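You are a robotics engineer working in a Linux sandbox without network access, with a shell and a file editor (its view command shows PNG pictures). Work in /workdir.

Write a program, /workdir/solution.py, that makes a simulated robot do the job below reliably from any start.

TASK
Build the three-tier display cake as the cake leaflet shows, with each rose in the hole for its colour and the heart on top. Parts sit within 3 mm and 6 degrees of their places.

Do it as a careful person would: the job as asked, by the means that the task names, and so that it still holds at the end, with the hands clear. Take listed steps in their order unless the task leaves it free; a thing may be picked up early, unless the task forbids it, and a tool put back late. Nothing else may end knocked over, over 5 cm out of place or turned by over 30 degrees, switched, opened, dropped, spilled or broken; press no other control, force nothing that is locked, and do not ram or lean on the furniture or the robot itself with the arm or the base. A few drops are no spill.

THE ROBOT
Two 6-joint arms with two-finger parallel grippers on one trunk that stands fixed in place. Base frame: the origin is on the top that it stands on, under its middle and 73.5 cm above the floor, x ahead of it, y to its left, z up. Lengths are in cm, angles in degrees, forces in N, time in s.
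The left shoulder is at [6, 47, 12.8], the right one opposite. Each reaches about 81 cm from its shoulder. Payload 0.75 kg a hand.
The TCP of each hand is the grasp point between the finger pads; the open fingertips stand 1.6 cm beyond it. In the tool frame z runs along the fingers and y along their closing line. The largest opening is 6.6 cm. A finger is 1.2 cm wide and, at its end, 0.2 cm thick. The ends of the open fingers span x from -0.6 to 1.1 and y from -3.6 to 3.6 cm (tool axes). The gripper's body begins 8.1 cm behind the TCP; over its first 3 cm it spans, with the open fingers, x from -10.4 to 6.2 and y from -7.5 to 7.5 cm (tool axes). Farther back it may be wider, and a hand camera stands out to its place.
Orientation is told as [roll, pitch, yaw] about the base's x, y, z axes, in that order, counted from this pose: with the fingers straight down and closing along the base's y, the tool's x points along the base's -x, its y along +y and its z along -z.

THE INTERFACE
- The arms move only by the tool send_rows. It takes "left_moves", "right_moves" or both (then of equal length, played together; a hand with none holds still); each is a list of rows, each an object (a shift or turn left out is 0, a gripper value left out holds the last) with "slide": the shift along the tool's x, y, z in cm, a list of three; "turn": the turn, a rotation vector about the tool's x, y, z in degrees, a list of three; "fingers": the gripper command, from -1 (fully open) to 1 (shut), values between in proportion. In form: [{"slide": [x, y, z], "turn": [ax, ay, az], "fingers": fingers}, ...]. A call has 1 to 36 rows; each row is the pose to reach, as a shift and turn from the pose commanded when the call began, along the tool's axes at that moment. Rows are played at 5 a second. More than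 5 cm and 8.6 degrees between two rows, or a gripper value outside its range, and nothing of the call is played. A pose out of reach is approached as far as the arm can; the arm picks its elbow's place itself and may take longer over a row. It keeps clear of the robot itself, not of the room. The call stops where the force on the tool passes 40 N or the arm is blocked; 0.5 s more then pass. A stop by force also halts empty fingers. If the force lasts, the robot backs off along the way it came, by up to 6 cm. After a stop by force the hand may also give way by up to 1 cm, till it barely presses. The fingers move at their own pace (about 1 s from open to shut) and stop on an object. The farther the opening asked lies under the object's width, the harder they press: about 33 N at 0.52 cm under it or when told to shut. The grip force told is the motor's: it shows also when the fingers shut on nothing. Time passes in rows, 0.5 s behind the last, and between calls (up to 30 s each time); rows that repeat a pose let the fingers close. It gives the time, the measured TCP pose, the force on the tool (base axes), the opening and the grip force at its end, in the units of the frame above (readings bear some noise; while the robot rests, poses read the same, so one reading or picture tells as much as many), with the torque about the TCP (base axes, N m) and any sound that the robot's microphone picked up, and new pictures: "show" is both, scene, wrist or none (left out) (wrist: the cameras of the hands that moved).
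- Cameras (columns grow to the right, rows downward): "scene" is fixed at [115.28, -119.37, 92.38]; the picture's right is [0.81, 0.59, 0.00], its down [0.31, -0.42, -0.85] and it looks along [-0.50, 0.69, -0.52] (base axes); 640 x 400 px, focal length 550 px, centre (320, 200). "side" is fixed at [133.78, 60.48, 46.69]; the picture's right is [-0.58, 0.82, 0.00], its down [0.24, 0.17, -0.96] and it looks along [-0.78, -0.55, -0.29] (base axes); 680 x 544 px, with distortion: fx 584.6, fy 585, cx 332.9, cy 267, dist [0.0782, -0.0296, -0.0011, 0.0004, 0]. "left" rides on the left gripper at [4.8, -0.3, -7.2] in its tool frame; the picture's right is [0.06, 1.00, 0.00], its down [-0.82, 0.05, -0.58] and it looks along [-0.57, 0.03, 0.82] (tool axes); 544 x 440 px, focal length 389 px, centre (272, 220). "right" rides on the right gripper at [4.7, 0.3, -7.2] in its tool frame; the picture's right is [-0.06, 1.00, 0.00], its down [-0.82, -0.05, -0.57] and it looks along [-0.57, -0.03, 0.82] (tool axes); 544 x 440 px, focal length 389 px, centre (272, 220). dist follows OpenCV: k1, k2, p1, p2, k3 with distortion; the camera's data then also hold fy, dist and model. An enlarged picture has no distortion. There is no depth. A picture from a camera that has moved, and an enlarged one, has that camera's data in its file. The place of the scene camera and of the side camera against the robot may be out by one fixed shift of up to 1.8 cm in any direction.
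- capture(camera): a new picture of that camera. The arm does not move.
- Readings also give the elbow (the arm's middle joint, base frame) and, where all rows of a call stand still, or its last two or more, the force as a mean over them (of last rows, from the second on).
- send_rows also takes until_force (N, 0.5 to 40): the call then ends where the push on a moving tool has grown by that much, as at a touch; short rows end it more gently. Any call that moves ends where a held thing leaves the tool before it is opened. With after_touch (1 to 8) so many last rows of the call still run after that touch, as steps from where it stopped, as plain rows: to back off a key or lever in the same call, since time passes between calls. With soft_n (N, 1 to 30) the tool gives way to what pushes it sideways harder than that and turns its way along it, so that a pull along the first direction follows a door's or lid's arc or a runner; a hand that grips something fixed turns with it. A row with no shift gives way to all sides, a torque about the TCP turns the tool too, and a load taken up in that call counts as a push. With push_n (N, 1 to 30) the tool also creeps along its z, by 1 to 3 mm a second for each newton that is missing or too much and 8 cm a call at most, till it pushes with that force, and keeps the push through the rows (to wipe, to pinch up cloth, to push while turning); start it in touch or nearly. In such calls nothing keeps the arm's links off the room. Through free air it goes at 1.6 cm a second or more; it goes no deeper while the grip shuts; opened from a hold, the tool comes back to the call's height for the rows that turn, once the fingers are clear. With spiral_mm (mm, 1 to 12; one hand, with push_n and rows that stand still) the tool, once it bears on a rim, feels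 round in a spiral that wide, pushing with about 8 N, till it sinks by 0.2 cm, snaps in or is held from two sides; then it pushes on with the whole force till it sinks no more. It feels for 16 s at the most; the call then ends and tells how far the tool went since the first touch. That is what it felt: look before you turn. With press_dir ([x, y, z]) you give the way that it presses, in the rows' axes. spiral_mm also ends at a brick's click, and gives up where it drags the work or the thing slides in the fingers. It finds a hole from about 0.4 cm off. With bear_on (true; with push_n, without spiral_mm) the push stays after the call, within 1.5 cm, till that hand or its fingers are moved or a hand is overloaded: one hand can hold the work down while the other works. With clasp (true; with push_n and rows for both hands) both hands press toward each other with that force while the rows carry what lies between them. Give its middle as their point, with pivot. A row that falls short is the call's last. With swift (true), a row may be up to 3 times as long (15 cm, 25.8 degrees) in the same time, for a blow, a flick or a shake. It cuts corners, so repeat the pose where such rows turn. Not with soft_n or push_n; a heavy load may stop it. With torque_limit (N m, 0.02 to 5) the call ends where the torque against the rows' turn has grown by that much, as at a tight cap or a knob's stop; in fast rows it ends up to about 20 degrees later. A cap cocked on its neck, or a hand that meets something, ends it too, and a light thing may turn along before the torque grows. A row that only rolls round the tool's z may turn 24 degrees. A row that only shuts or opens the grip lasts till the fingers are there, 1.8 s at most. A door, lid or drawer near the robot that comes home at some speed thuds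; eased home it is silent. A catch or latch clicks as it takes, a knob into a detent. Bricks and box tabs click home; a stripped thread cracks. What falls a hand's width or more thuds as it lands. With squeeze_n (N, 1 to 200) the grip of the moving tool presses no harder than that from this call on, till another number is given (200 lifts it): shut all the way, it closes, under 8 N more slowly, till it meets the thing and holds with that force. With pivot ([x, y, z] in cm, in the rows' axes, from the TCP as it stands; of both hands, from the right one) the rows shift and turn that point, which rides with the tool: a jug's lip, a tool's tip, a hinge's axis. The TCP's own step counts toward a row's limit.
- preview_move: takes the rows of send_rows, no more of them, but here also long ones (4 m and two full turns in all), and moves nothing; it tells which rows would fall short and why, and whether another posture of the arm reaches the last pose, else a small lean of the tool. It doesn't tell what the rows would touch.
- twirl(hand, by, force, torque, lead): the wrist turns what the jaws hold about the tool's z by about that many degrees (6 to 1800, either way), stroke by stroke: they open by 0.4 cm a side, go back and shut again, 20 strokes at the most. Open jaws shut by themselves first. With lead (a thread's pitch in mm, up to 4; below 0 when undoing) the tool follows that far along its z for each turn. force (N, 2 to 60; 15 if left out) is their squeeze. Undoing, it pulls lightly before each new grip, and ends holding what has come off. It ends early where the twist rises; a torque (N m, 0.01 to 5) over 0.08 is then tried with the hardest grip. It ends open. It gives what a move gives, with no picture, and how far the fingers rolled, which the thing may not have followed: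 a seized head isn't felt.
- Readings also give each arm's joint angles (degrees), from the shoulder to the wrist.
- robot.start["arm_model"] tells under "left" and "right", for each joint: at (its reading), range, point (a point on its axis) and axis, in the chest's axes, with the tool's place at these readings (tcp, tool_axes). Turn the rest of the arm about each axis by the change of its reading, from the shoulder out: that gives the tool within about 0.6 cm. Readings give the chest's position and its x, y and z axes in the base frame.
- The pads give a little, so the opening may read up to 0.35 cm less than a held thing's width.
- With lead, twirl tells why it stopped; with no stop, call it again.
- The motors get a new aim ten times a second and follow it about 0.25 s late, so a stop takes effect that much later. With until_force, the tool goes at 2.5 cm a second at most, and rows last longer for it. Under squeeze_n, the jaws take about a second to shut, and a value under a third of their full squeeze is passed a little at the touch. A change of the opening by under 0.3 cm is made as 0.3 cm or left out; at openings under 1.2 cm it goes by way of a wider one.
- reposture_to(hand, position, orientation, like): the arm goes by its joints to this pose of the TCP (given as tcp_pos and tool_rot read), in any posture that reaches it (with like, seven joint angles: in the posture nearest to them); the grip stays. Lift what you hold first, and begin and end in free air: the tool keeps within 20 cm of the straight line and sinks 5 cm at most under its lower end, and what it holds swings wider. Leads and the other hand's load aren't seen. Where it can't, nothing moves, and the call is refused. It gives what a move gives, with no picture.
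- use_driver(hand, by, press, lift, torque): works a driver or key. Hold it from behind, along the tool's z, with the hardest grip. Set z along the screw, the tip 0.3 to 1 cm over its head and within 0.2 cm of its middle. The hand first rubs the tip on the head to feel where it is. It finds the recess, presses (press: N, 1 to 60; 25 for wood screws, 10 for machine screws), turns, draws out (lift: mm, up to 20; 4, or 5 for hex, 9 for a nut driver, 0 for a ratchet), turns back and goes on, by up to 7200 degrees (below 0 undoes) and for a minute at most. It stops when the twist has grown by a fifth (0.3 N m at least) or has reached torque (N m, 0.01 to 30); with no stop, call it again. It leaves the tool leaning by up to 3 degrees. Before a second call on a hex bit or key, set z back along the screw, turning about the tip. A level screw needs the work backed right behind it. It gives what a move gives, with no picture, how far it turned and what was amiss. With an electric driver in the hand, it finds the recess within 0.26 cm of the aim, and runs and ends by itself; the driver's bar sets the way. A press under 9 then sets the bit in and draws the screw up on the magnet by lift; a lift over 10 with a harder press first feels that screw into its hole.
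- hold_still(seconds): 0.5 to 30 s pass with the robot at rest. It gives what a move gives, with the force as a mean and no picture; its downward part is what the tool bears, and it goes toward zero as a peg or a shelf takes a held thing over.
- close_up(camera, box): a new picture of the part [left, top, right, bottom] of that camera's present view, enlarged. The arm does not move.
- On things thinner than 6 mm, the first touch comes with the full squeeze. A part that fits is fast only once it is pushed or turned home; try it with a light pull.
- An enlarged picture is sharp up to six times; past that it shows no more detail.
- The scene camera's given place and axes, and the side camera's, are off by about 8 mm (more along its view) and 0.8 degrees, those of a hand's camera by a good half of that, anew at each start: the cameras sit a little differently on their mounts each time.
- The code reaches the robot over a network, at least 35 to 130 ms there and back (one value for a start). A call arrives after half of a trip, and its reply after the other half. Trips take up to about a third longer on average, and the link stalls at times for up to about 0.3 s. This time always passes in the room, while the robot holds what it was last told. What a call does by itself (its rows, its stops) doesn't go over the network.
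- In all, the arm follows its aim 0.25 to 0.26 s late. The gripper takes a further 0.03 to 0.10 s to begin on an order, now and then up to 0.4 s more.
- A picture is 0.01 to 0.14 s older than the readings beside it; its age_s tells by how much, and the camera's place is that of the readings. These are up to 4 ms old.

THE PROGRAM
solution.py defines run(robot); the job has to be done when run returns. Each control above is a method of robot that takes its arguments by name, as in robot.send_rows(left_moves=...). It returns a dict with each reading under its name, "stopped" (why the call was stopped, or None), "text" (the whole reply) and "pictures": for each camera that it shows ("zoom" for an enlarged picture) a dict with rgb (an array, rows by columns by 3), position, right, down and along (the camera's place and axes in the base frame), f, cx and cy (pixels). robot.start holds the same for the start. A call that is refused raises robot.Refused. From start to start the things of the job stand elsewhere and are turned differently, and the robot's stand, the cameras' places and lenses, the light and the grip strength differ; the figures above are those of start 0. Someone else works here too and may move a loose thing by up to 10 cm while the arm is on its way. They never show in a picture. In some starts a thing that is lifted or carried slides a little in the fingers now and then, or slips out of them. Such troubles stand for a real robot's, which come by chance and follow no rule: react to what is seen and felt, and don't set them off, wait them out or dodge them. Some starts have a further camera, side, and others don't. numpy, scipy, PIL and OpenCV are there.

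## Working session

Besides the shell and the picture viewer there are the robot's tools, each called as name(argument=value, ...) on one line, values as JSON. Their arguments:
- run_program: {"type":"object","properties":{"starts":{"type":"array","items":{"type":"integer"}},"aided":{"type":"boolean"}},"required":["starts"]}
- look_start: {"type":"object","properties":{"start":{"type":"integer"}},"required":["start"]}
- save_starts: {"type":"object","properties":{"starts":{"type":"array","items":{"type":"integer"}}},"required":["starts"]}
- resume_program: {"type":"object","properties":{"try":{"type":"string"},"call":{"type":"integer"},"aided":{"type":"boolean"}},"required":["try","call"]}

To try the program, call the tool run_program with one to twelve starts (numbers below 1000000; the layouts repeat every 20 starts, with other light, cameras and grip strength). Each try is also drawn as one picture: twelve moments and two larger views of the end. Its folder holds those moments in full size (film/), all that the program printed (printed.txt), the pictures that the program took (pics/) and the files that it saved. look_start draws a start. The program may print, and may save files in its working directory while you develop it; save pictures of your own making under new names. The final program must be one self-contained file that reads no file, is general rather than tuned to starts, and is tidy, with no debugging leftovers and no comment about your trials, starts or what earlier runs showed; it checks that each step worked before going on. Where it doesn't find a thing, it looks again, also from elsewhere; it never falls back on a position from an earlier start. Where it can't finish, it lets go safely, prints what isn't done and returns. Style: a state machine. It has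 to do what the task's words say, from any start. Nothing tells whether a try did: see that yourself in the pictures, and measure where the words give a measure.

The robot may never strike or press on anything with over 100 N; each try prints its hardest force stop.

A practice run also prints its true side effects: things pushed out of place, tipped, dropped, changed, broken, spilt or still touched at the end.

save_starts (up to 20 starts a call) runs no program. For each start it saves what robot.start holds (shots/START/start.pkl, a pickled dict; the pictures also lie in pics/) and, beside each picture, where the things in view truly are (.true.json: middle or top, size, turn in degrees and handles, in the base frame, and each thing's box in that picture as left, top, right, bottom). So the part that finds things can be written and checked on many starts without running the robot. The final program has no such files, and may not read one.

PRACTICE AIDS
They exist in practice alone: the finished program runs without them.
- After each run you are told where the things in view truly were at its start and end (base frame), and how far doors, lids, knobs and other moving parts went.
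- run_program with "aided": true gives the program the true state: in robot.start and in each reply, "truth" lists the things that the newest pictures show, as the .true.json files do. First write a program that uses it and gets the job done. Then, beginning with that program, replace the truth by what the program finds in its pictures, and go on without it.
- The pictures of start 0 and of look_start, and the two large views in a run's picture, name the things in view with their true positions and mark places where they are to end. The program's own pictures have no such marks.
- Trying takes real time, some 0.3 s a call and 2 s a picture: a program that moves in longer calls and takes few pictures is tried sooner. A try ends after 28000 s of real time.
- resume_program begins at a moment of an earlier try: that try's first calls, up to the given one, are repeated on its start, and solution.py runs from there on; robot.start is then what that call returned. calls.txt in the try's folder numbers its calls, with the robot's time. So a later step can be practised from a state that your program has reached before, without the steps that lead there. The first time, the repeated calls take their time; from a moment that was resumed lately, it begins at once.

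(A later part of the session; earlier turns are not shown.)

```bash
cd /workdir && cat src/00_head.py src/10_shapes.py
```

```text
"""Builds the three-tier display cake as its leaflet shows.

Lengths are in cm and angles in degrees, unless a name says otherwise.  A pose is a 4 x 4 matrix.
"""
import base64
import collections
import dataclasses
import functools
import itertools
import zlib

import cv2
import numpy as np
from numpy.lib.stride_tricks import sliding_window_view
from scipy.optimize import linear_sum_assignment
from scipy.spatial import ConvexHull
from scipy.spatial.distance import cdist
from scipy.spatial.transform import Rotation

cv2.setNumThreads(1)
UP = np.array([0.0, 0.0, 1.0])
RANDOM = np.random.default_rng(0)


# ---------------------------------------------------------------------------------------------- poses

def unit(v):
    v = np.asarray(v, float)
    return v / np.maximum(np.linalg.norm(v, axis=-1, keepdims=True), 1e-12)


def length(v):
    return np.linalg.norm(v, axis=-1)


def angle_between(a, b):
    return np.degrees(np.arccos(np.clip(np.sum(unit(a) * unit(b), -1), -1, 1)))


def wrap(angle, period=360.0):
    return (angle + period / 2) % period - period / 2


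def bearing(v):
    v = np.asarray(v)
    return np.degrees(np.arctan2(v[..., 1], v[..., 0]))


def heading(angle):
    a = np.radians(angle)
    return np.stack([np.cos(a), np.sin(a), 0 * a], -1)


def spin(axis, angle):
    """Rotation matrices about the x, y or z axis (0, 1, 2)."""
    a = np.radians(angle)
    i, j = (axis + 1) % 3, (axis + 2) % 3
    m = np.zeros(np.shape(a) + (3, 3))
    m[..., axis, axis] = 1
    m[..., i, i] = m[..., j, j] = np.cos(a)
    m[..., j, i] = np.sin(a)
    m[..., i, j] = -np.sin(a)
    return m


def turn(rotvec):
    return Rotation.from_rotvec(rotvec, degrees=True).as_matrix()


def turn_of(rot):
    return Rotation.from_matrix(rot).as_rotvec(degrees=True)


def turn_onto(a, b):
    """The shortest rotation that takes direction a to direction b."""
    axis = np.cross(unit(a), unit(b))
    if length(axis) < 1e-9:
        axis = np.cross(a, [0.6, 0.8, 0.1])
    return turn(unit(axis) * angle_between(a, b))


def pose(position=(0, 0, 0), rot=np.eye(3)):
    position, rot = np.asarray(position, float), np.asarray(rot, float)
    m = np.zeros(np.broadcast_shapes(position.shape[:-1], rot.shape[:-2]) + (4, 4))
    m[..., :3, :3], m[..., :3, 3], m[..., 3, 3] = rot, position, 1
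    return m


def inverse(m):
    rot = np.swapaxes(m[..., :3, :3], -1, -2)
    return pose(-np.einsum("...ij,...j->...i", rot, m[..., :3, 3]), rot)


def apply(m, points):
    """Points (n, 3) or one point, moved by one pose or by each of several."""
    points = np.asarray(points, float)
    if points.ndim == 1:
        return m[..., :3, :3] @ points + m[..., :3, 3]
    return points @ np.swapaxes(m[..., :3, :3], -1, -2) + m[..., None, :3, 3]


def nudged(m, step, about=None):
    """The pose shifted by step[:3] and turned by step[3:] about a point (base axes)."""
    about = m[:3, 3] if about is None else about
    rot = turn(step[3:])
    return pose(about + step[:3] + rot @ (m[:3, 3] - about), rot @ m[:3, :3])


def gap(a, b, about=None):
    """The step that nudged() needs to take pose a to pose b."""
    about = a[:3, 3] if about is None else about
    move = b @ inverse(a)
    return np.r_[apply(move, about) - about, turn_of(move[:3, :3])]


def raised(m, shift):
    m = np.array(m)
    m[..., :3, 3] += shift
    return m


def spread(shift, angle):
    """The covariance of a step, from the deviations of its shift and its turn (one number or three for each)."""
    return np.diag(np.r_[np.broadcast_to(shift, 3), np.broadcast_to(angle, 3)] ** 2.0)


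def lever(arm):
    """Changes a step about one point into the same step about the point that lies `arm` away."""
    m = np.eye(6)
    m[:3, 3:] = np.radians(np.cross(np.eye(3), arm)).T
    return m


def steps_between(a, b):
    """The steps from each of some poses to each of others, about their own origins."""
    return np.hstack([b[:, :3, 3] - a[:, :3, 3], turn_of(b[:, :3, :3] @ np.swapaxes(a[:, :3, :3], 1, 2))])

# ---------------------------------------------------------------------------------------------- shapes

(OTHER, MAT, RACK, BORE, ICING, TRIM, PLATE, FOOT, KNOB, SOCKET, RED_RING, PINK_RING, YELLOW_RING,
 PILLAR, SPIGOT, CAP, RED, PINK, YELLOW, STEM, HEART, PIN, FINGER, LEAFLET) = range(24)
LABEL_COUNT = 24
NOTHING = -1
LABEL_BLUR = np.array([{RED: 0.07, PINK: 0.07, YELLOW: 0.07, STEM: 0.035, TRIM: 0.05, LEAFLET: 0.1}.get(label, 0.02)
                       for label in range(LABEL_COUNT)])  # how far the true edges may lie from the shapes' edges
ROSES = ("red", "pink", "yellow")
SMALL_PARTS = {"pillar": 6, "red": 3, "pink": 3, "yellow": 3, "heart": 1}


class Shape:
    """A rigid thing made of turned profiles and convex blocks whose surfaces carry labels.

    A profile is (x, y, [(z, radius, label of the band up to the next point), ...]); a block is
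    (corners, label).  For clearance the thing counts as its blocks and its drums (x, y, z0, z1, radius).
    """

    def __init__(self, profiles=(), blocks=(), drums=()):
        bands, rims, corners = [], [], []
        for x, y, points in profiles:
            rims += [(x, y, z, r) for z, r, _ in points if r > 0]
            for (z0, r0, label), (z1, r1, _) in zip(points, points[1:]):
                bands.append((x, y, z0, r0, z1 if abs(z1 - z0) > 1e-3 else z0 + 1e-3, r1, label))
        self.bands, self.rims = np.array(bands).reshape(-1, 7), np.array(rims).reshape(-1, 4)
        self.drums = np.array(drums, float).reshape(-1, 5)
        self.blocks, edges = [], []
        for points, label in blocks:
            points = np.array(points, float)
            hull = ConvexHull(points)
            self.blocks.append((np.unique(hull.equations.round(7), axis=0), label))
            corners.append(points)
            for face, neighbours in enumerate(hull.neighbors):
                for k, other in enumerate(neighbours):
                    if other > face and hull.equations[face, :3] @ hull.equations[other, :3] < 0.999:
                        edges.append(points[np.delete(hull.simplices[face], k)])
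        self.edges = np.array(edges).reshape(-1, 2, 3)
        circle = heading(np.arange(0, 360, 30))
        corners += [np.array([x, y, z]) + r * circle for x, y, z, r in self.rims]
        self.corners = np.vstack(corners)
        self.middle = (self.corners.min(0) + self.corners.max(0)) / 2
        self.half = np.ptp(self.corners, axis=0) / 2
        self.radius = length(self.corners - self.middle).max()
        self.labels = sorted({int(b) for b in self.bands[:, 6]} | {label for _, label in self.blocks})

    def cast(self, origin, rays):
        """How far each ray goes till it meets the shape, and the label that it meets."""
        far, label = np.full(len(rays), np.inf), np.full(len(rays), NOTHING)
        if len(self.bands):
            x, y, z0, r0, z1, r1, names = self.bands.T
            slope = (r1 - r0) / (z1 - z0)
            ox, oy, r = origin[0] - x, origin[1] - y, r0 + slope * (origin[2] - z0)
            dx, dy, dz = rays.T[:, :, None]
            a = dx * dx + dy * dy - (slope * dz) ** 2
            b = ox * dx + oy * dy - r * slope * dz
            with np.errstate(invalid="ignore", divide="ignore"):
                root = np.sqrt(b * b - a * (ox * ox + oy * oy - r * r))
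                for t in ((-b - root) / a, (-b + root) / a):
                    z = origin[2] + t * dz
                    t = np.where((t > 0) & ((z - z0) * (z - z1) <= 0), t, np.inf)
                    first, nearest = t.argmin(1), t.min(1)
                    label = np.where(nearest < far, names[first].astype(int), label)
                    far = np.minimum(far, nearest)
        for planes, name in self.blocks:
            rate = rays @ planes[:, :3].T
            t = -(planes[:, :3] @ origin + planes[:, 3]) / np.where(rate == 0, 1e-12, rate)
            enter = np.where(rate < 0, t, -np.inf).max(1)
            hit = (enter > 0) & (enter < np.where(rate >= 0, t, np.inf).min(1)) & (enter < far)
            far, label = np.where(hit, enter, far), np.where(hit, name, label)
        return far, label

    def curves(self, eye, spacing):
        """Points and tangents on all the curves that can be an outline as seen from the eye."""
        points, tangents = [], []
        for x, y, z, r in self.rims:
            count = int(np.clip(2 * np.pi * r / spacing, 10, 72))
            out = heading((np.arange(count) + 0.37) * 360 / count)
            points.append(np.array([x, y, z]) + r * out)
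            tangents.append(out[:, [1, 0, 2]] * [-1, 1, 0])
        lines = list(self.edges)
        for x, y, z0, r0, z1, r1, _ in self.bands:
            to_eye = eye - (x, y, z0)
            cosine = (r0 + (r1 - r0) / (z1 - z0) * to_eye[2]) / max(length(to_eye[:2]), 1e-9)
            if abs(cosine) < 1 and abs(z1 - z0) > 0.01:
                for out in heading(bearing(to_eye) + np.degrees(np.arccos(cosine)) * np.array([1, -1])):
                    lines.append((np.array([x, y, z0]) + r0 * out, np.array([x, y, z1]) + r1 * out))
        for a, b in lines:
            count = int(np.clip(length(b - a) / spacing, 1, 60))
            points.append(a + (b - a) * ((np.arange(count) + 0.5) / count)[:, None])
            tangents.append(np.tile(unit(b - a), (count, 1)))
        return np.vstack(points), np.vstack(tangents)

    def distance(self, points, within):
        """The distance of points from the shape, below 0 inside it.  Beyond `within` it is only a lower bound."""
        result = length(np.maximum(np.abs(points - self.middle) - self.half, 0))
        near = result < within
        points = points[near]
        nearest = np.full(len(points), np.inf)
        for x, y, z0, z1, r in self.drums:
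            out = np.hypot(points[:, 0] - x, points[:, 1] - y) - r
            above = np.abs(points[:, 2] - (z0 + z1) / 2) - (z1 - z0) / 2
            beyond = np.hypot(np.maximum(out, 0), np.maximum(above, 0))
            nearest = np.minimum(nearest, beyond + np.minimum(np.maximum(out, above), 0))
        for planes, _ in self.blocks:
            nearest = np.minimum(nearest, (planes[:, :3] @ points.T + planes[:, 3:]).max(0))
        result[near] = nearest
        return result


def box(xs, ys, zs):
    return list(itertools.product(xs, ys, zs))


def disc(x, y, z, radius, label):
    return x, y, [(z + 0.004, radius, label), (z + 0.004, 0, None)]


def three(radius, first):
    """Three places round a circle."""
    return radius * heading(first + np.array([0, 120, 240]))


class Thing:
    """Something at a pose, which may ride on a bearer.

    `offset` is its pose in the bearer's axes, and `doubt` the covariance of a step (as in nudged) about its middle.
    """

    def __init__(self, at, doubt=None, bearer=None):
        self.bearer, self.doubt = bearer, doubt
        self.at = at

    @property
    def at(self):
        return self.bearer.at @ self.offset if self.bearer else self.offset

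    @at.setter
    def at(self, at):
        self.offset = inverse(self.bearer.at) @ at if self.bearer else at

    @property
    def middle(self):
        return self.at[:3, 3]

    def ride_on(self, bearer):
        at, self.bearer = self.at, bearer
        self.at = at

    def chain(self):
        """The thing itself and all that bears it."""
        return [self] + (self.bearer.chain() if self.bearer else [])


class Body(Thing):
    """A thing with the shape of its kind.  `seat` is its place in the cake, once it is there."""

    def __init__(self, kind, at, doubt=None, bearer=None):
        super().__init__(at, doubt, bearer)
        self.kind, self.shape = kind, SHAPES[kind]
        self.radius, self.labels = self.shape.radius, self.shape.labels
        self.seat, self.failures = None, collections.Counter()

    @property
    def middle(self):
        return apply(self.at, self.shape.middle)

    @property
    def axis(self):
        return self.at[:3, 2]

    def cast(self, origin, rays):
        far, label = np.full(len(rays), np.inf), np.full(len(rays), NOTHING)
        to_middle = self.middle - origin
        near = to_middle @ to_middle - (rays @ to_middle) ** 2 < (1.05 * self.shape.radius) ** 2
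        if near.any():
            at = self.at
            far[near], label[near] = self.shape.cast((origin - at[:3, 3]) @ at[:3, :3], rays[near] @ at[:3, :3])
        return far, label

    def distance(self, points, within=np.inf):
        at = self.at
        return self.shape.distance((points - at[:3, 3]) @ at[:3, :3], within)


class Cloud:
    """Balls (x, y, z, radius) that cover an arm.  Like a body, it can hide things and be in the way."""

    kind, labels = "arm", [FINGER]

    def __init__(self, balls):
        self.centres, self.radii = balls[:, :3], balls[:, 3]
        self.middle = (self.centres.min(0) + self.centres.max(0)) / 2
        self.radius = (length(self.centres - self.middle) + self.radii).max()

    def cast(self, origin, rays):
        far = np.full(len(rays), np.inf)
        for centre, radius in zip(self.centres - origin, self.radii):
            along = rays @ centre
            inside = radius ** 2 - centre @ centre + along ** 2
            hit = (inside > 0) & (along > radius)
            far[hit] = np.minimum(far[hit], along[hit] - np.sqrt(inside[hit]))
        return far, np.where(np.isfinite(far), FINGER, NOTHING)

    def distance(self, points, within=np.inf):
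        flat = points.reshape(-1, 3)
        return (cdist(flat, self.centres) - self.radii).min(1).reshape(points.shape[:-1])


def cast_all(bodies, origin, rays):
    """For each ray the distance, the label and the index of the first body that it meets."""
    far, label, index = np.full(len(rays), np.inf), np.full(len(rays), NOTHING), np.full(len(rays), -1)
    for i, body in enumerate(bodies):
        t, name = body.cast(origin, rays)
        hit = t < far
        far[hit], label[hit], index[hit] = t[hit], name[hit], i
    return far, label, index
```

```bash
cd /workdir && cat src/25_net.py src/30_views.py src/65_scene.py
```

```text
# ---------------------------------------------------------------------------------------------- labelling pixels

class Labeller:
    """A small U-Net that tells how likely each 2 x 2 pixels of a picture show each label."""

    def __init__(self, packed):
        data = zlib.decompress(base64.b85decode("".join(packed.split())))
        self.layers, start = [], 0
        while start < len(data):
            rows, columns = map(int, np.frombuffer(data, "<u2", 2, start))
            scale, bias = np.frombuffer(data, "<f4", 2 * columns, start + 4).reshape(2, -1)
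            start += 4 + 8 * columns
            self.layers.append((np.frombuffer(data, np.int8, rows * columns, start).reshape(rows, -1) * scale, bias))
            start += rows * columns

    def scores(self, rgb):
        layers = iter(self.layers)

        def convolve(x, stride=1):
            weights, bias = next(layers)
            if len(weights) > x.shape[2]:
                windows = sliding_window_view(np.pad(x, ((1, 1), (1, 1), (0, 0))), (3, 3), (0, 1))
                x = windows[::stride, ::stride].transpose(0, 1, 3, 4, 2)
            return (x.reshape(-1, len(weights)) @ weights + bias).reshape(*x.shape[:2], -1)

        height, width = rgb.shape[0] // 2, rgb.shape[1] // 2
        x = ((rgb.astype(np.float32) - 128) / 64).reshape(height, 2, width, 2, 3).swapaxes(1, 2)
        levels = [np.maximum(convolve(x.reshape(height, width, 12)), 0)]
        for _ in range(4):
            x = np.maximum(convolve(levels[-1], 2), 0)
            levels.append(np.maximum(x + convolve(x), 0))
        x = levels.pop()
        while levels:
            x = np.maximum(cv2.resize(convolve(x), None, fx=2, fy=2) + levels.pop(), 0)
            x = np.maximum(x + convolve(x), 0)
        return convolve(x)

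    def chances(self, rgb):
        height, width = rgb.shape[:2]
        padded = np.pad(rgb, ((0, -height % 32), (0, -width % 32), (0, 0)), "edge")
        scores = (self.scores(padded) + self.scores(padded[:, ::-1])[:, ::-1])[:height // 2, :width // 2] / 2
        odds = np.exp(scores - scores.max(2, keepdims=True))
        return odds / odds.sum(2, keepdims=True)

# ---------------------------------------------------------------------------------------------- pictures

def camera_pose(picture):
    axes = np.column_stack([picture["right"], picture["down"], picture["along"]])
    return pose(picture["position"], Rotation.from_matrix(axes).as_matrix())


class View(Thing):
    """A labelled picture at the pose of its camera (axes: right, down, along), with the robot's parts in its way."""

    def __init__(self, picture, bearer=None, offset=np.eye(4)):
        super().__init__(bearer.at @ offset if bearer else camera_pose(picture), spread(1.5, 1), bearer)
        self.f, self.centre = picture["f"], np.array([picture["cx"], picture["cy"]]) - 0.5
        self.rgb = np.asarray(picture["rgb"])
        self.size = np.array(self.rgb.shape[1::-1])
        self.riders, self.obstacles, self.arm = [], [], None

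    def chances(self):
        return LABELLER.chances(self.rgb)

    @property
    def eye(self):
        return self.at[:3, 3]

    def local(self, points):
        at = self.at
        return (points - at[:3, 3]) @ at[:3, :3]

    def project(self, points):
        p = self.local(points)
        return p[..., :2] / np.maximum(p[..., 2:], 1e-3) * self.f + self.centre

    def rays(self, pixels):
        flat = (np.asarray(pixels, float) - self.centre) / self.f
        return unit(np.concatenate([flat, np.ones(flat.shape[:-1] + (1,))], -1)) @ self.at[:3, :3].T

    def shows(self, points, border=0):
        pixels = self.project(points)
        inside = ((pixels >= border) & (pixels <= self.size - 1 - border)).all(-1)
        return inside & (self.local(points)[..., 2] > 1)

    def may_show(self, body):
        p = self.local(body.middle)
        slopes = np.vstack([-self.centre, self.size - self.centre]) / self.f
        beyond = (p[:2] - slopes * p[2]) * [[-1], [1]] / np.hypot(1, slopes)
        return max(beyond.max(), -p[2]) < body.radius

    def chances_at(self, pixels):
        """The chances of the labels at a table of pixels; outside the picture they are all 0."""
        return cv2.remap(self.chances, (pixels.astype(np.float32) - 0.5) / 2, None, cv2.INTER_LINEAR)

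    def screens(self):
        """The parts of the robot that may hide things."""
        return [Body(kind, self.at @ at) for kind, at in self.riders] + self.obstacles


class Outline:
    """Points on a body where the label changes in a view, with the normals in the picture."""

    def __init__(self, body, view, others=(), spacing=5.0):
        eye = apply(inverse(body.at), view.eye)
        away = max(length(eye - body.shape.middle), 0.6 * body.shape.radius)
        own, tangents = body.shape.curves(eye, spacing * away / view.f)
        seen = view.shows(apply(body.at, own), 3)
        own, tangents = own[seen], tangents[seen]
        points = apply(body.at, own)
        pixels = view.project(points)
        normals = unit(view.project(apply(body.at, own + 1e-3 * tangents)) - pixels)[:, ::-1] * [1, -1]
        sides = body.cast(view.eye, view.rays(np.vstack([pixels - 0.25 * normals, pixels + 0.25 * normals])))[1]
        sides = np.where(sides == OTHER, NOTHING, sides).reshape(2, -1)
        normals[sides[0] < sides[1]] *= -1
        keep = sides[0] != sides[1]
        if keep.any():
            count, away = keep.sum(), length(points[keep] - view.eye)
            near = np.vstack([pixels[keep] - 2 * normals[keep], pixels[keep] + 2 * normals[keep]])
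            far = cast_all([other for other in others if other is not body], view.eye, view.rays(near))[0]
            keep[keep] = far.reshape(2, count).min(0) > away - 0.15 - 0.005 * away
        self.body, self.view = body, view
        self.own, self.normals = own[keep], normals[keep]
        self.inner, self.outer = sides.max(0)[keep], sides.min(0)[keep]
        self.found, self.strength = pixels[keep], np.zeros(len(self.own))

    def contrast(self):
        """For each point what the labels count: 1 if they belong inside of the edge, -1 if outside."""
        labels = np.arange(LABEL_COUNT)
        inside, outside = labels == self.inner[:, None], labels == self.outer[:, None]
        rim = self.outer == NOTHING
        if self.body.kind in SMALL_PARTS:
            inside[rim] = np.isin(labels, self.body.shape.labels)
        outside[rim] = ~inside[rim] & ((labels != FINGER) | (self.body.kind in SMALL_PARTS))
        return inside.astype(np.float32) - outside

    def seek(self, reach):
        """Looks along each normal for the place where the inner label gives way to the outer one."""
        step = 1 if reach < 9 else 2
        offsets = np.arange(-reach - 3 * step, reach + 3.1 * step, step)
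        pixels = self.view.project(apply(self.body.at, self.own))
        chances = self.view.chances_at(pixels[:, None] + offsets[:, None] * self.normals[:, None])
        profile = (chances @ self.contrast()[:, :, None])[..., 0]
        runs = sliding_window_view(profile, 6, 1)
        strength = np.minimum(runs[..., :3].max(2), -runs[..., 3:].min(2)) * (runs[..., 2] > 0) * (runs[..., 3] <= 0)
        best = np.arange(len(pixels)), (strength * np.exp(-(offsets[2:-3] / reach) ** 2)).argmax(1)
        before, after = runs[best][:, 2:4].T
        offset = offsets[2:-3][best[1]] + step * np.clip(before / np.maximum(before - after, 1e-6), 0, 1)
        self.found, self.strength = pixels + offset[:, None] * self.normals, np.maximum(strength[best], 0)
        return self

    def misfit(self):
        """The points, how far each lies from its edge (px), how that changes as it moves, and how much is usual."""
        points = apply(self.body.at, self.own)
        view = self.view
        p = view.local(points)
        error = ((view.project(points) - self.found) * self.normals).sum(1)
        sideways = (self.normals * p[:, :2]).sum(1) / p[:, 2]
        rate = np.column_stack([self.normals, -sideways]) * (view.f / p[:, 2:]) @ view.at[:3, :3].T
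        return points, error, rate, np.hypot(0.6, LABEL_BLUR[self.inner] * view.f / p[:, 2])

    def matched(self):
        """For each point how surely it lies on its edge."""
        _, error, _, usual = self.misfit()
        return self.strength * np.exp(-(error / usual) ** 2 / 8)


def step_rates(points, rate, about):
    """How the misfit changes with a step (as in nudged) of the points about a centre."""
    return np.hstack([rate, np.radians(np.cross(points - about, rate))])


def outlines_of(views, bodies, others, spacing=6.0):
    result = []
    for view in views:
        shown = [body for body in others if view.may_show(body)] + view.screens()
        result += [Outline(body, view, shown, spacing) for body in bodies if view.may_show(body)]
    return [outline for outline in result if len(outline.own)]


def adjust(views, bodies, free, reaches, others=None, start=None):
    """Moves the free things till the bodies' outlines lie on the edges of the labels, and lessens their doubt.

    Their present poses and doubts are the prior; `start` may give other poses to begin from.  It returns the outlines.
    """
    slots = {item: np.arange(6 * i, 6 * i + 6) for i, item in enumerate(free)}
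    priors = [(Thing(item.at, bearer=item.bearer), np.linalg.inv(item.doubt)) for item in free]
    for item, at in zip(free, start or ()):
        item.at = at
    for reach in reaches:
        outlines = [outline.seek(reach) for outline in outlines_of(views, bodies, bodies if others is None else others)]
        for share in (0.5, 0.3, 0.2):
            matrix, slope = np.zeros((6 * len(free),) * 2), np.zeros(6 * len(free))
            for outline in outlines:
                seen, seeing = outline.body.chain(), outline.view.chain()
                movers = [(item, 1) for item in seen if item in slots and item not in seeing]
                movers += [(item, -1) for item in seeing if item in slots and item not in seen]
                if movers:
                    points, error, rate, usual = outline.misfit()
                    scale = np.maximum(usual, share * reach / 2)
                    weight = outline.strength / (scale * (1 + (error / scale) ** 2 / 6)) ** 2
                    weight /= 1 + outline.strength.sum() / (10 + 8 * outline.body.radius)
                    rates = np.hstack([sign * step_rates(points, rate, item.middle) for item, sign in movers])
                    slot = np.concatenate([slots[item] for item, _ in movers])
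                    matrix[np.ix_(slot, slot)] += rates.T @ (rates * weight[:, None])
                    slope[slot] += rates.T @ (weight * error)
            for item, (prior, firmness) in zip(free, priors):
                matrix[np.ix_(slots[item], slots[item])] += firmness
                slope[slots[item]] -= firmness @ gap(item.at, prior.at, item.middle)
            doubt = np.linalg.inv(matrix)
            for item, step in zip(free, (-doubt @ slope).reshape(-1, 6)):
                item.at = nudged(item.at, step, item.middle)
    for item in free:
        item.doubt = doubt[np.ix_(slots[item], slots[item])]
    return outlines


def agreement(outlines):
    """The share of the outlines' points that lie on their edges."""
    return sum(outline.matched().sum() for outline in outlines) / (sum(len(outline.own) for outline in outlines) + 5)


def rough_camera(view, bodies):
    """The pose of the camera, within its doubt, at which the bodies best cover their labels."""
    random = np.random.default_rng(0)
    rays = view.rays(random.uniform(-20, view.size + 20, (8000, 2)))
    far, label, _ = cast_all([body for body in bodies if view.may_show(body)], view.eye, rays)
    far = np.minimum(far, view.eye[2] / np.maximum(-rays[:, 2], 0.05))
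    label = np.maximum(label, OTHER)
    odds = np.bincount(label)[label] ** -0.7
    chosen = random.choice(len(rays), 700, replace=False, p=odds / odds.sum())
    points, label = view.eye + rays[chosen] * far[chosen, None], label[chosen]
    telling = view.chances.sum(2) - view.chances[..., FINGER]
    root, draws = np.linalg.cholesky(view.doubt), random.normal(0, 1.2, (500, 6))
    for size in (0.7, 0.5, 0.35, 0.25, 0.15, 0.1, 0):
        steps = draws @ root.T
        seen = apply(inverse(pose(view.eye + steps[:, :3], turn(steps[:, 3:]) @ view.at[:3, :3])), points)
        cells = ((seen[..., :2] / np.maximum(seen[..., 2:], 0.1) * view.f + view.centre + 0.5) // 2).astype(int)
        column, row = np.moveaxis(np.clip(cells, 0, view.size // 2 - 1), -1, 0)
        inside = (column == cells[..., 0]) & (row == cells[..., 1])
        fit = (inside * (view.chances[row, column, label] - 0.8 * telling[row, column])).mean(1)
        best = draws[np.argsort(0.0015 * (draws ** 2).sum(1) - fit)[:15]]
        draws = np.vstack([best, np.tile(best, (12, 1)) + random.normal(0, size, (180, 6))])
    return nudged(view.at, root @ draws[0])

# ---------------------------------------------------------------------------------------------- the scene

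KIT = {"bottom": 1, "middle": 1, "top": 1, **SMALL_PARTS}
USUAL_BOARD, USUAL_LEAFLET = pose([45, 0, 0]), pose([29, 0, 0])
NAMES = {kind: kind for kind in SHAPES} | {tier: tier + " tier" for tier in TIER_TOP} | {rose: rose + " rose" for rose in ROSES}
WHOLE_TABLE = [(48, -27, 2), (48, 0, 2), (48, 27, 2)]


def flat_spread(shift, angle):
    """The doubt of something that lies flat on the table."""
    return spread([shift, shift, 0.001], [0.001, 0.001, angle])


def fit_mount(mount, views):
    """The camera's pose in the tool's axes, from its views of the fingers, which are given in those axes."""
    camera = Thing(mount)
    for reaches in ((40, 28, 18, 10), (8, 5, 3)):
        start, camera.at, camera.doubt = camera.at, mount, spread(0.4, 0.5)
        for view, fingers in views:
            view.bearer, view.offset = camera, np.eye(4)
            adjust([view], fingers, [camera], reaches, start=[start])
            start = camera.at
    return camera.at


def presence(body, views, others):
    """How much of a body the views show where it should be, and how much of it they show to be something else."""
    points, labels = probes_of(body.kind)
    shown = absent = 0
    for view in views:
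        sight = ((apply(inverse(body.at), view.eye) - body.shape.middle) @ SIGHT_LINES.T).argmax()
        probes = apply(body.at, points[sight, :INNER_PROBES])
        pixels = view.project(probes)
        screens = [other for other in others if other is not body and view.may_show(other)] + view.screens()
        free = view.shows(probes) & (cast_all(screens, view.eye, view.rays(pixels))[0] > length(probes - view.eye) - 0.1)
        chances = view.chances_at(pixels[None])[0] * free[:, None]
        own = (chances[:, body.labels].sum(1) + chances[np.arange(INNER_PROBES), labels[sight]]).mean() / 2
        shown, absent = shown + own, absent + (chances.sum(1) - chances[:, FINGER]).mean() - own
    return shown, absent


class Scene:
    """What is known of the things on the table, and the looking that keeps it true."""

    def __init__(self, robot, arms):
        self.robot, self.arms = robot, arms
        self.camera = View(robot.start["pictures"]["scene"])
        self.board = Body("board", USUAL_BOARD)
        self.bodies, self.strayed, self.lost_at = [self.board], [], []

    def of_kind(self, *kinds):
        return [body for body in self.bodies if body.kind in kinds]

    def missing(self):
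        return [kind for kind, count in KIT.items() for _ in range(count - len(self.of_kind(kind)))]

    def zoom(self, point, half):
        """The scene camera's enlarged view of what lies within about `half` of a point."""
        camera, point = self.camera, np.asarray(point, float)
        reach = np.clip(half * camera.f / length(point - camera.eye) / camera.size[1], 1 / 12, 0.45) * camera.size
        centre = np.clip(camera.project(point), reach, camera.size - reach)
        box = np.round(np.r_[centre - reach, centre + reach]).astype(int).tolist()
        view = View(self.robot.close_up(camera="scene", box=box)["pictures"]["zoom"], camera)
        view.obstacles = [body for arm in self.arms for body in arm.bodies()]
        return view

    def hand_view(self, arm):
        view = View(arm.picture(), arm.hand, arm.mount)
        view.riders = [(kind, inverse(arm.mount) @ at) for kind, at in arm.fingers()]
        view.obstacles = [body for other in self.arms if other is not arm for body in other.bodies()]
        view.arm, view.q = arm, arm.q
        return view

    def find_board(self):
        """Finds the board, the leaflet and the scene camera's true pose; tells whether it did."""
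        view, told, trials = self.zoom(USUAL_BOARD[:3, 3], 42), self.camera.at, []
        view.ride_on(None)
        for shift in itertools.product((0, -2.5, 2.5), (0, -2.5, 2.5), (0,)):
            board = Body("board", raised(USUAL_BOARD, shift), flat_spread(2.5, 0.001))
            view.at, view.doubt = told, spread(1.5, 0.8)
            outlines = adjust([view], [board], [view, board], (12, 8, 5, 3), start=[rough_camera(view, [board])])
            trials.append((agreement(outlines), len(trials), view.at, board.at))
            if trials[-1][0] > 0.5:
                break
        fit, _, view.at, self.board.at = max(trials)
        self.camera.at, self.camera.doubt = view.at, spread(0.5, 0.3)
        self.find_leaflet(view)
        return fit > 0.2

    def find_leaflet(self, view):
        leaflet = Body("leaflet", USUAL_LEAFLET, flat_spread(6, 8))
        adjust([view], [leaflet], [leaflet], (50, 35, 24, 16, 10, 6, 4), self.bodies)
        self.bodies = [body for body in self.bodies if body.kind != "leaflet"] + [leaflet]

    def loosen(self, body, slack=1.0):
        """Allows for what may have happened to a body since it was last seen."""
        if body.bearer and not body.seat:
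            hand = body.bearer.at
            axes = lever(body.middle - apply(hand, PAD)) @ np.kron(np.eye(2), hand[:3, :3])
            body.doubt = axes @ spread([0.15 * slack, 0.05, 0.15 * slack], np.array([2, 4, 2]) * slack) @ axes.T
        elif body.seat:
            body.doubt = spread(0.02 * slack, 0.2 * slack)
        elif body.kind in ("bottom", "leaflet"):
            body.doubt = body.doubt + flat_spread(0.06 * slack, 0.4 * slack)
        else:
            body.doubt = body.doubt + spread(0.06 * slack, 1.5 * slack)

    def refit(self, body, views, turns=(0,), near=None):
        """Fits one body afresh with all that it bears, from several turns about its axis; tells how well it fits."""
        self.loosen(body, 4 if body.bearer and not body.seat else 15)
        group = [other for other in self.bodies if body in other.chain()]
        at, doubt, trials = body.at if near is None else near, body.doubt, []
        for angle in turns:
            body.at, body.doubt = at @ pose(rot=spin(2, angle)), doubt
            outlines = adjust(views, group, [body], (22, 14, 9, 6, 4), self.bodies)
            trials.append((agreement(outlines), len(trials), body.at, body.doubt))
        fit, _, body.at, body.doubt = max(trials)
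        return fit

    def is_amiss(self, body, views, outlines=()):
        """Whether the views speak against a body being where it is thought to be."""
        shown, absent = presence(body, views, self.bodies)
        own = [outline for outline in outlines if outline.body is body]
        return absent > max(0.3, shown) or (sum(len(outline.own) for outline in own) > 30 and agreement(own) < 0.2)

    def lose(self, body):
        """Forgets a body and all that it bears.  The cake itself is kept, to be found again as a whole."""
        print(f"The {NAMES[body.kind]} is not where it was.")
        self.lost_at.append(body.middle)
        for arm in self.arms:
            arm.held = None if arm.held is body else arm.held
        if body.kind == "bottom":
            self.strayed = [other for other in self.bodies if body in other.chain()]
        self.bodies = [other for other in self.bodies if body not in other.chain()]

    def look(self, arms, point=None, half=7, in_touch=False):
        """Takes pictures from the hands, and of a point with the scene camera, and brings what they show up to date."""
        for arm in arms:
            arm.believe(arm.calibration.hand(arm.q))
            if in_touch or arm.is_laden():
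                arm.hand.doubt = arm.hand.doubt + spread(0.12, 0.35)
        views = [self.hand_view(arm) for arm in arms] + ([] if point is None else [self.zoom(point, half)])
        shown = [body for body in self.bodies if any(view.may_show(body) for view in views)]
        movable = [body for body in shown if body is not self.board and not (body.seat and body.kind in SMALL_PARTS)]
        for body in movable:
            self.loosen(body)
        self.camera.doubt = self.camera.doubt + spread(0.005, 0.005)
        lookers = [arm.hand for arm in arms] + [self.camera]
        before = [(item, item.offset, item.doubt) for item in lookers + movable]
        starts = [self.rough_hand(view, shown) for view in views[:len(arms)]]
        outlines = adjust(views, shown, lookers + movable, (12, 7, 4, 3), start=starts)
        amiss = [body for body in shown if body is not self.board and self.is_amiss(body, views, outlines)]
        if amiss:
            for item, offset, doubt in before:
                item.offset, item.doubt = offset, doubt
            sound = [body for body in shown if not set(amiss) & set(body.chain())]
            outlines = adjust(views, sound, lookers + [body for body in movable if body in sound], (12, 7, 4, 3), shown, starts)
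            for body in sorted(amiss, key=lambda body: -body.radius):
                if body in self.bodies and self.is_amiss(body, views, [o.seek(4) for o in outlines_of(views, [body], shown)]):
                    if self.refit(body, views) < 0.25 or self.is_amiss(body, views):
                        self.lose(body)
        for arm, view, (_, at, doubt) in zip(arms, views, before):
            view.fit = agreement([outline for outline in outlines if outline.view is view])
            if view.fit < 0.25:
                arm.hand.at, arm.hand.doubt = at, doubt
            elif not in_touch and not arm.is_laden():
                arm.calibration.learn(arm.q, arm.hand.at, np.linalg.inv(arm.hand.doubt) - np.linalg.inv(doubt))
            arm.believe(arm.hand)
            view.ride_on(None)
        return views

    @staticmethod
    def rough_hand(view, bodies):
        """Where a hand's fit is to begin: where it is thought to be, unless that is very doubtful."""
        hand = view.bearer
        to_eye = lever(view.eye - hand.middle)
        view.doubt = to_eye @ hand.doubt @ to_eye.T
        if np.trace(view.doubt[:3, :3]) < 0.1 and np.trace(view.doubt[3:, 3:]) < 0.8:
            return hand.at
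        return rough_camera(view, bodies) @ inverse(view.offset)

    def search(self, views, kinds):
        """Looks through views for missing things of some kinds."""
        for view in views:
            if view.arm:
                view.at = view.arm.calibration.links(view.q)[2] @ view.arm.mount
        large = [body for body in self.of_kind("leaflet", *TIER_TOP) if not body.bearer]
        for body in large:
            self.loosen(body, 3)
        adjust(views, self.bodies, [self.camera] + large, (8, 5, 3))
        search = Search(views, self.bodies)
        for kind in kinds:
            while kind in self.missing() and (body := search.find(kind)):
                if kind == "bottom" and self.strayed:
                    self.bodies, cake, self.strayed = self.bodies + self.strayed, self.strayed[0], []
                    self.refit(cake, views, range(0, 360, 20), body.at)
                    search = Search(views, self.bodies)
                else:
                    self.bodies.append(body)
```

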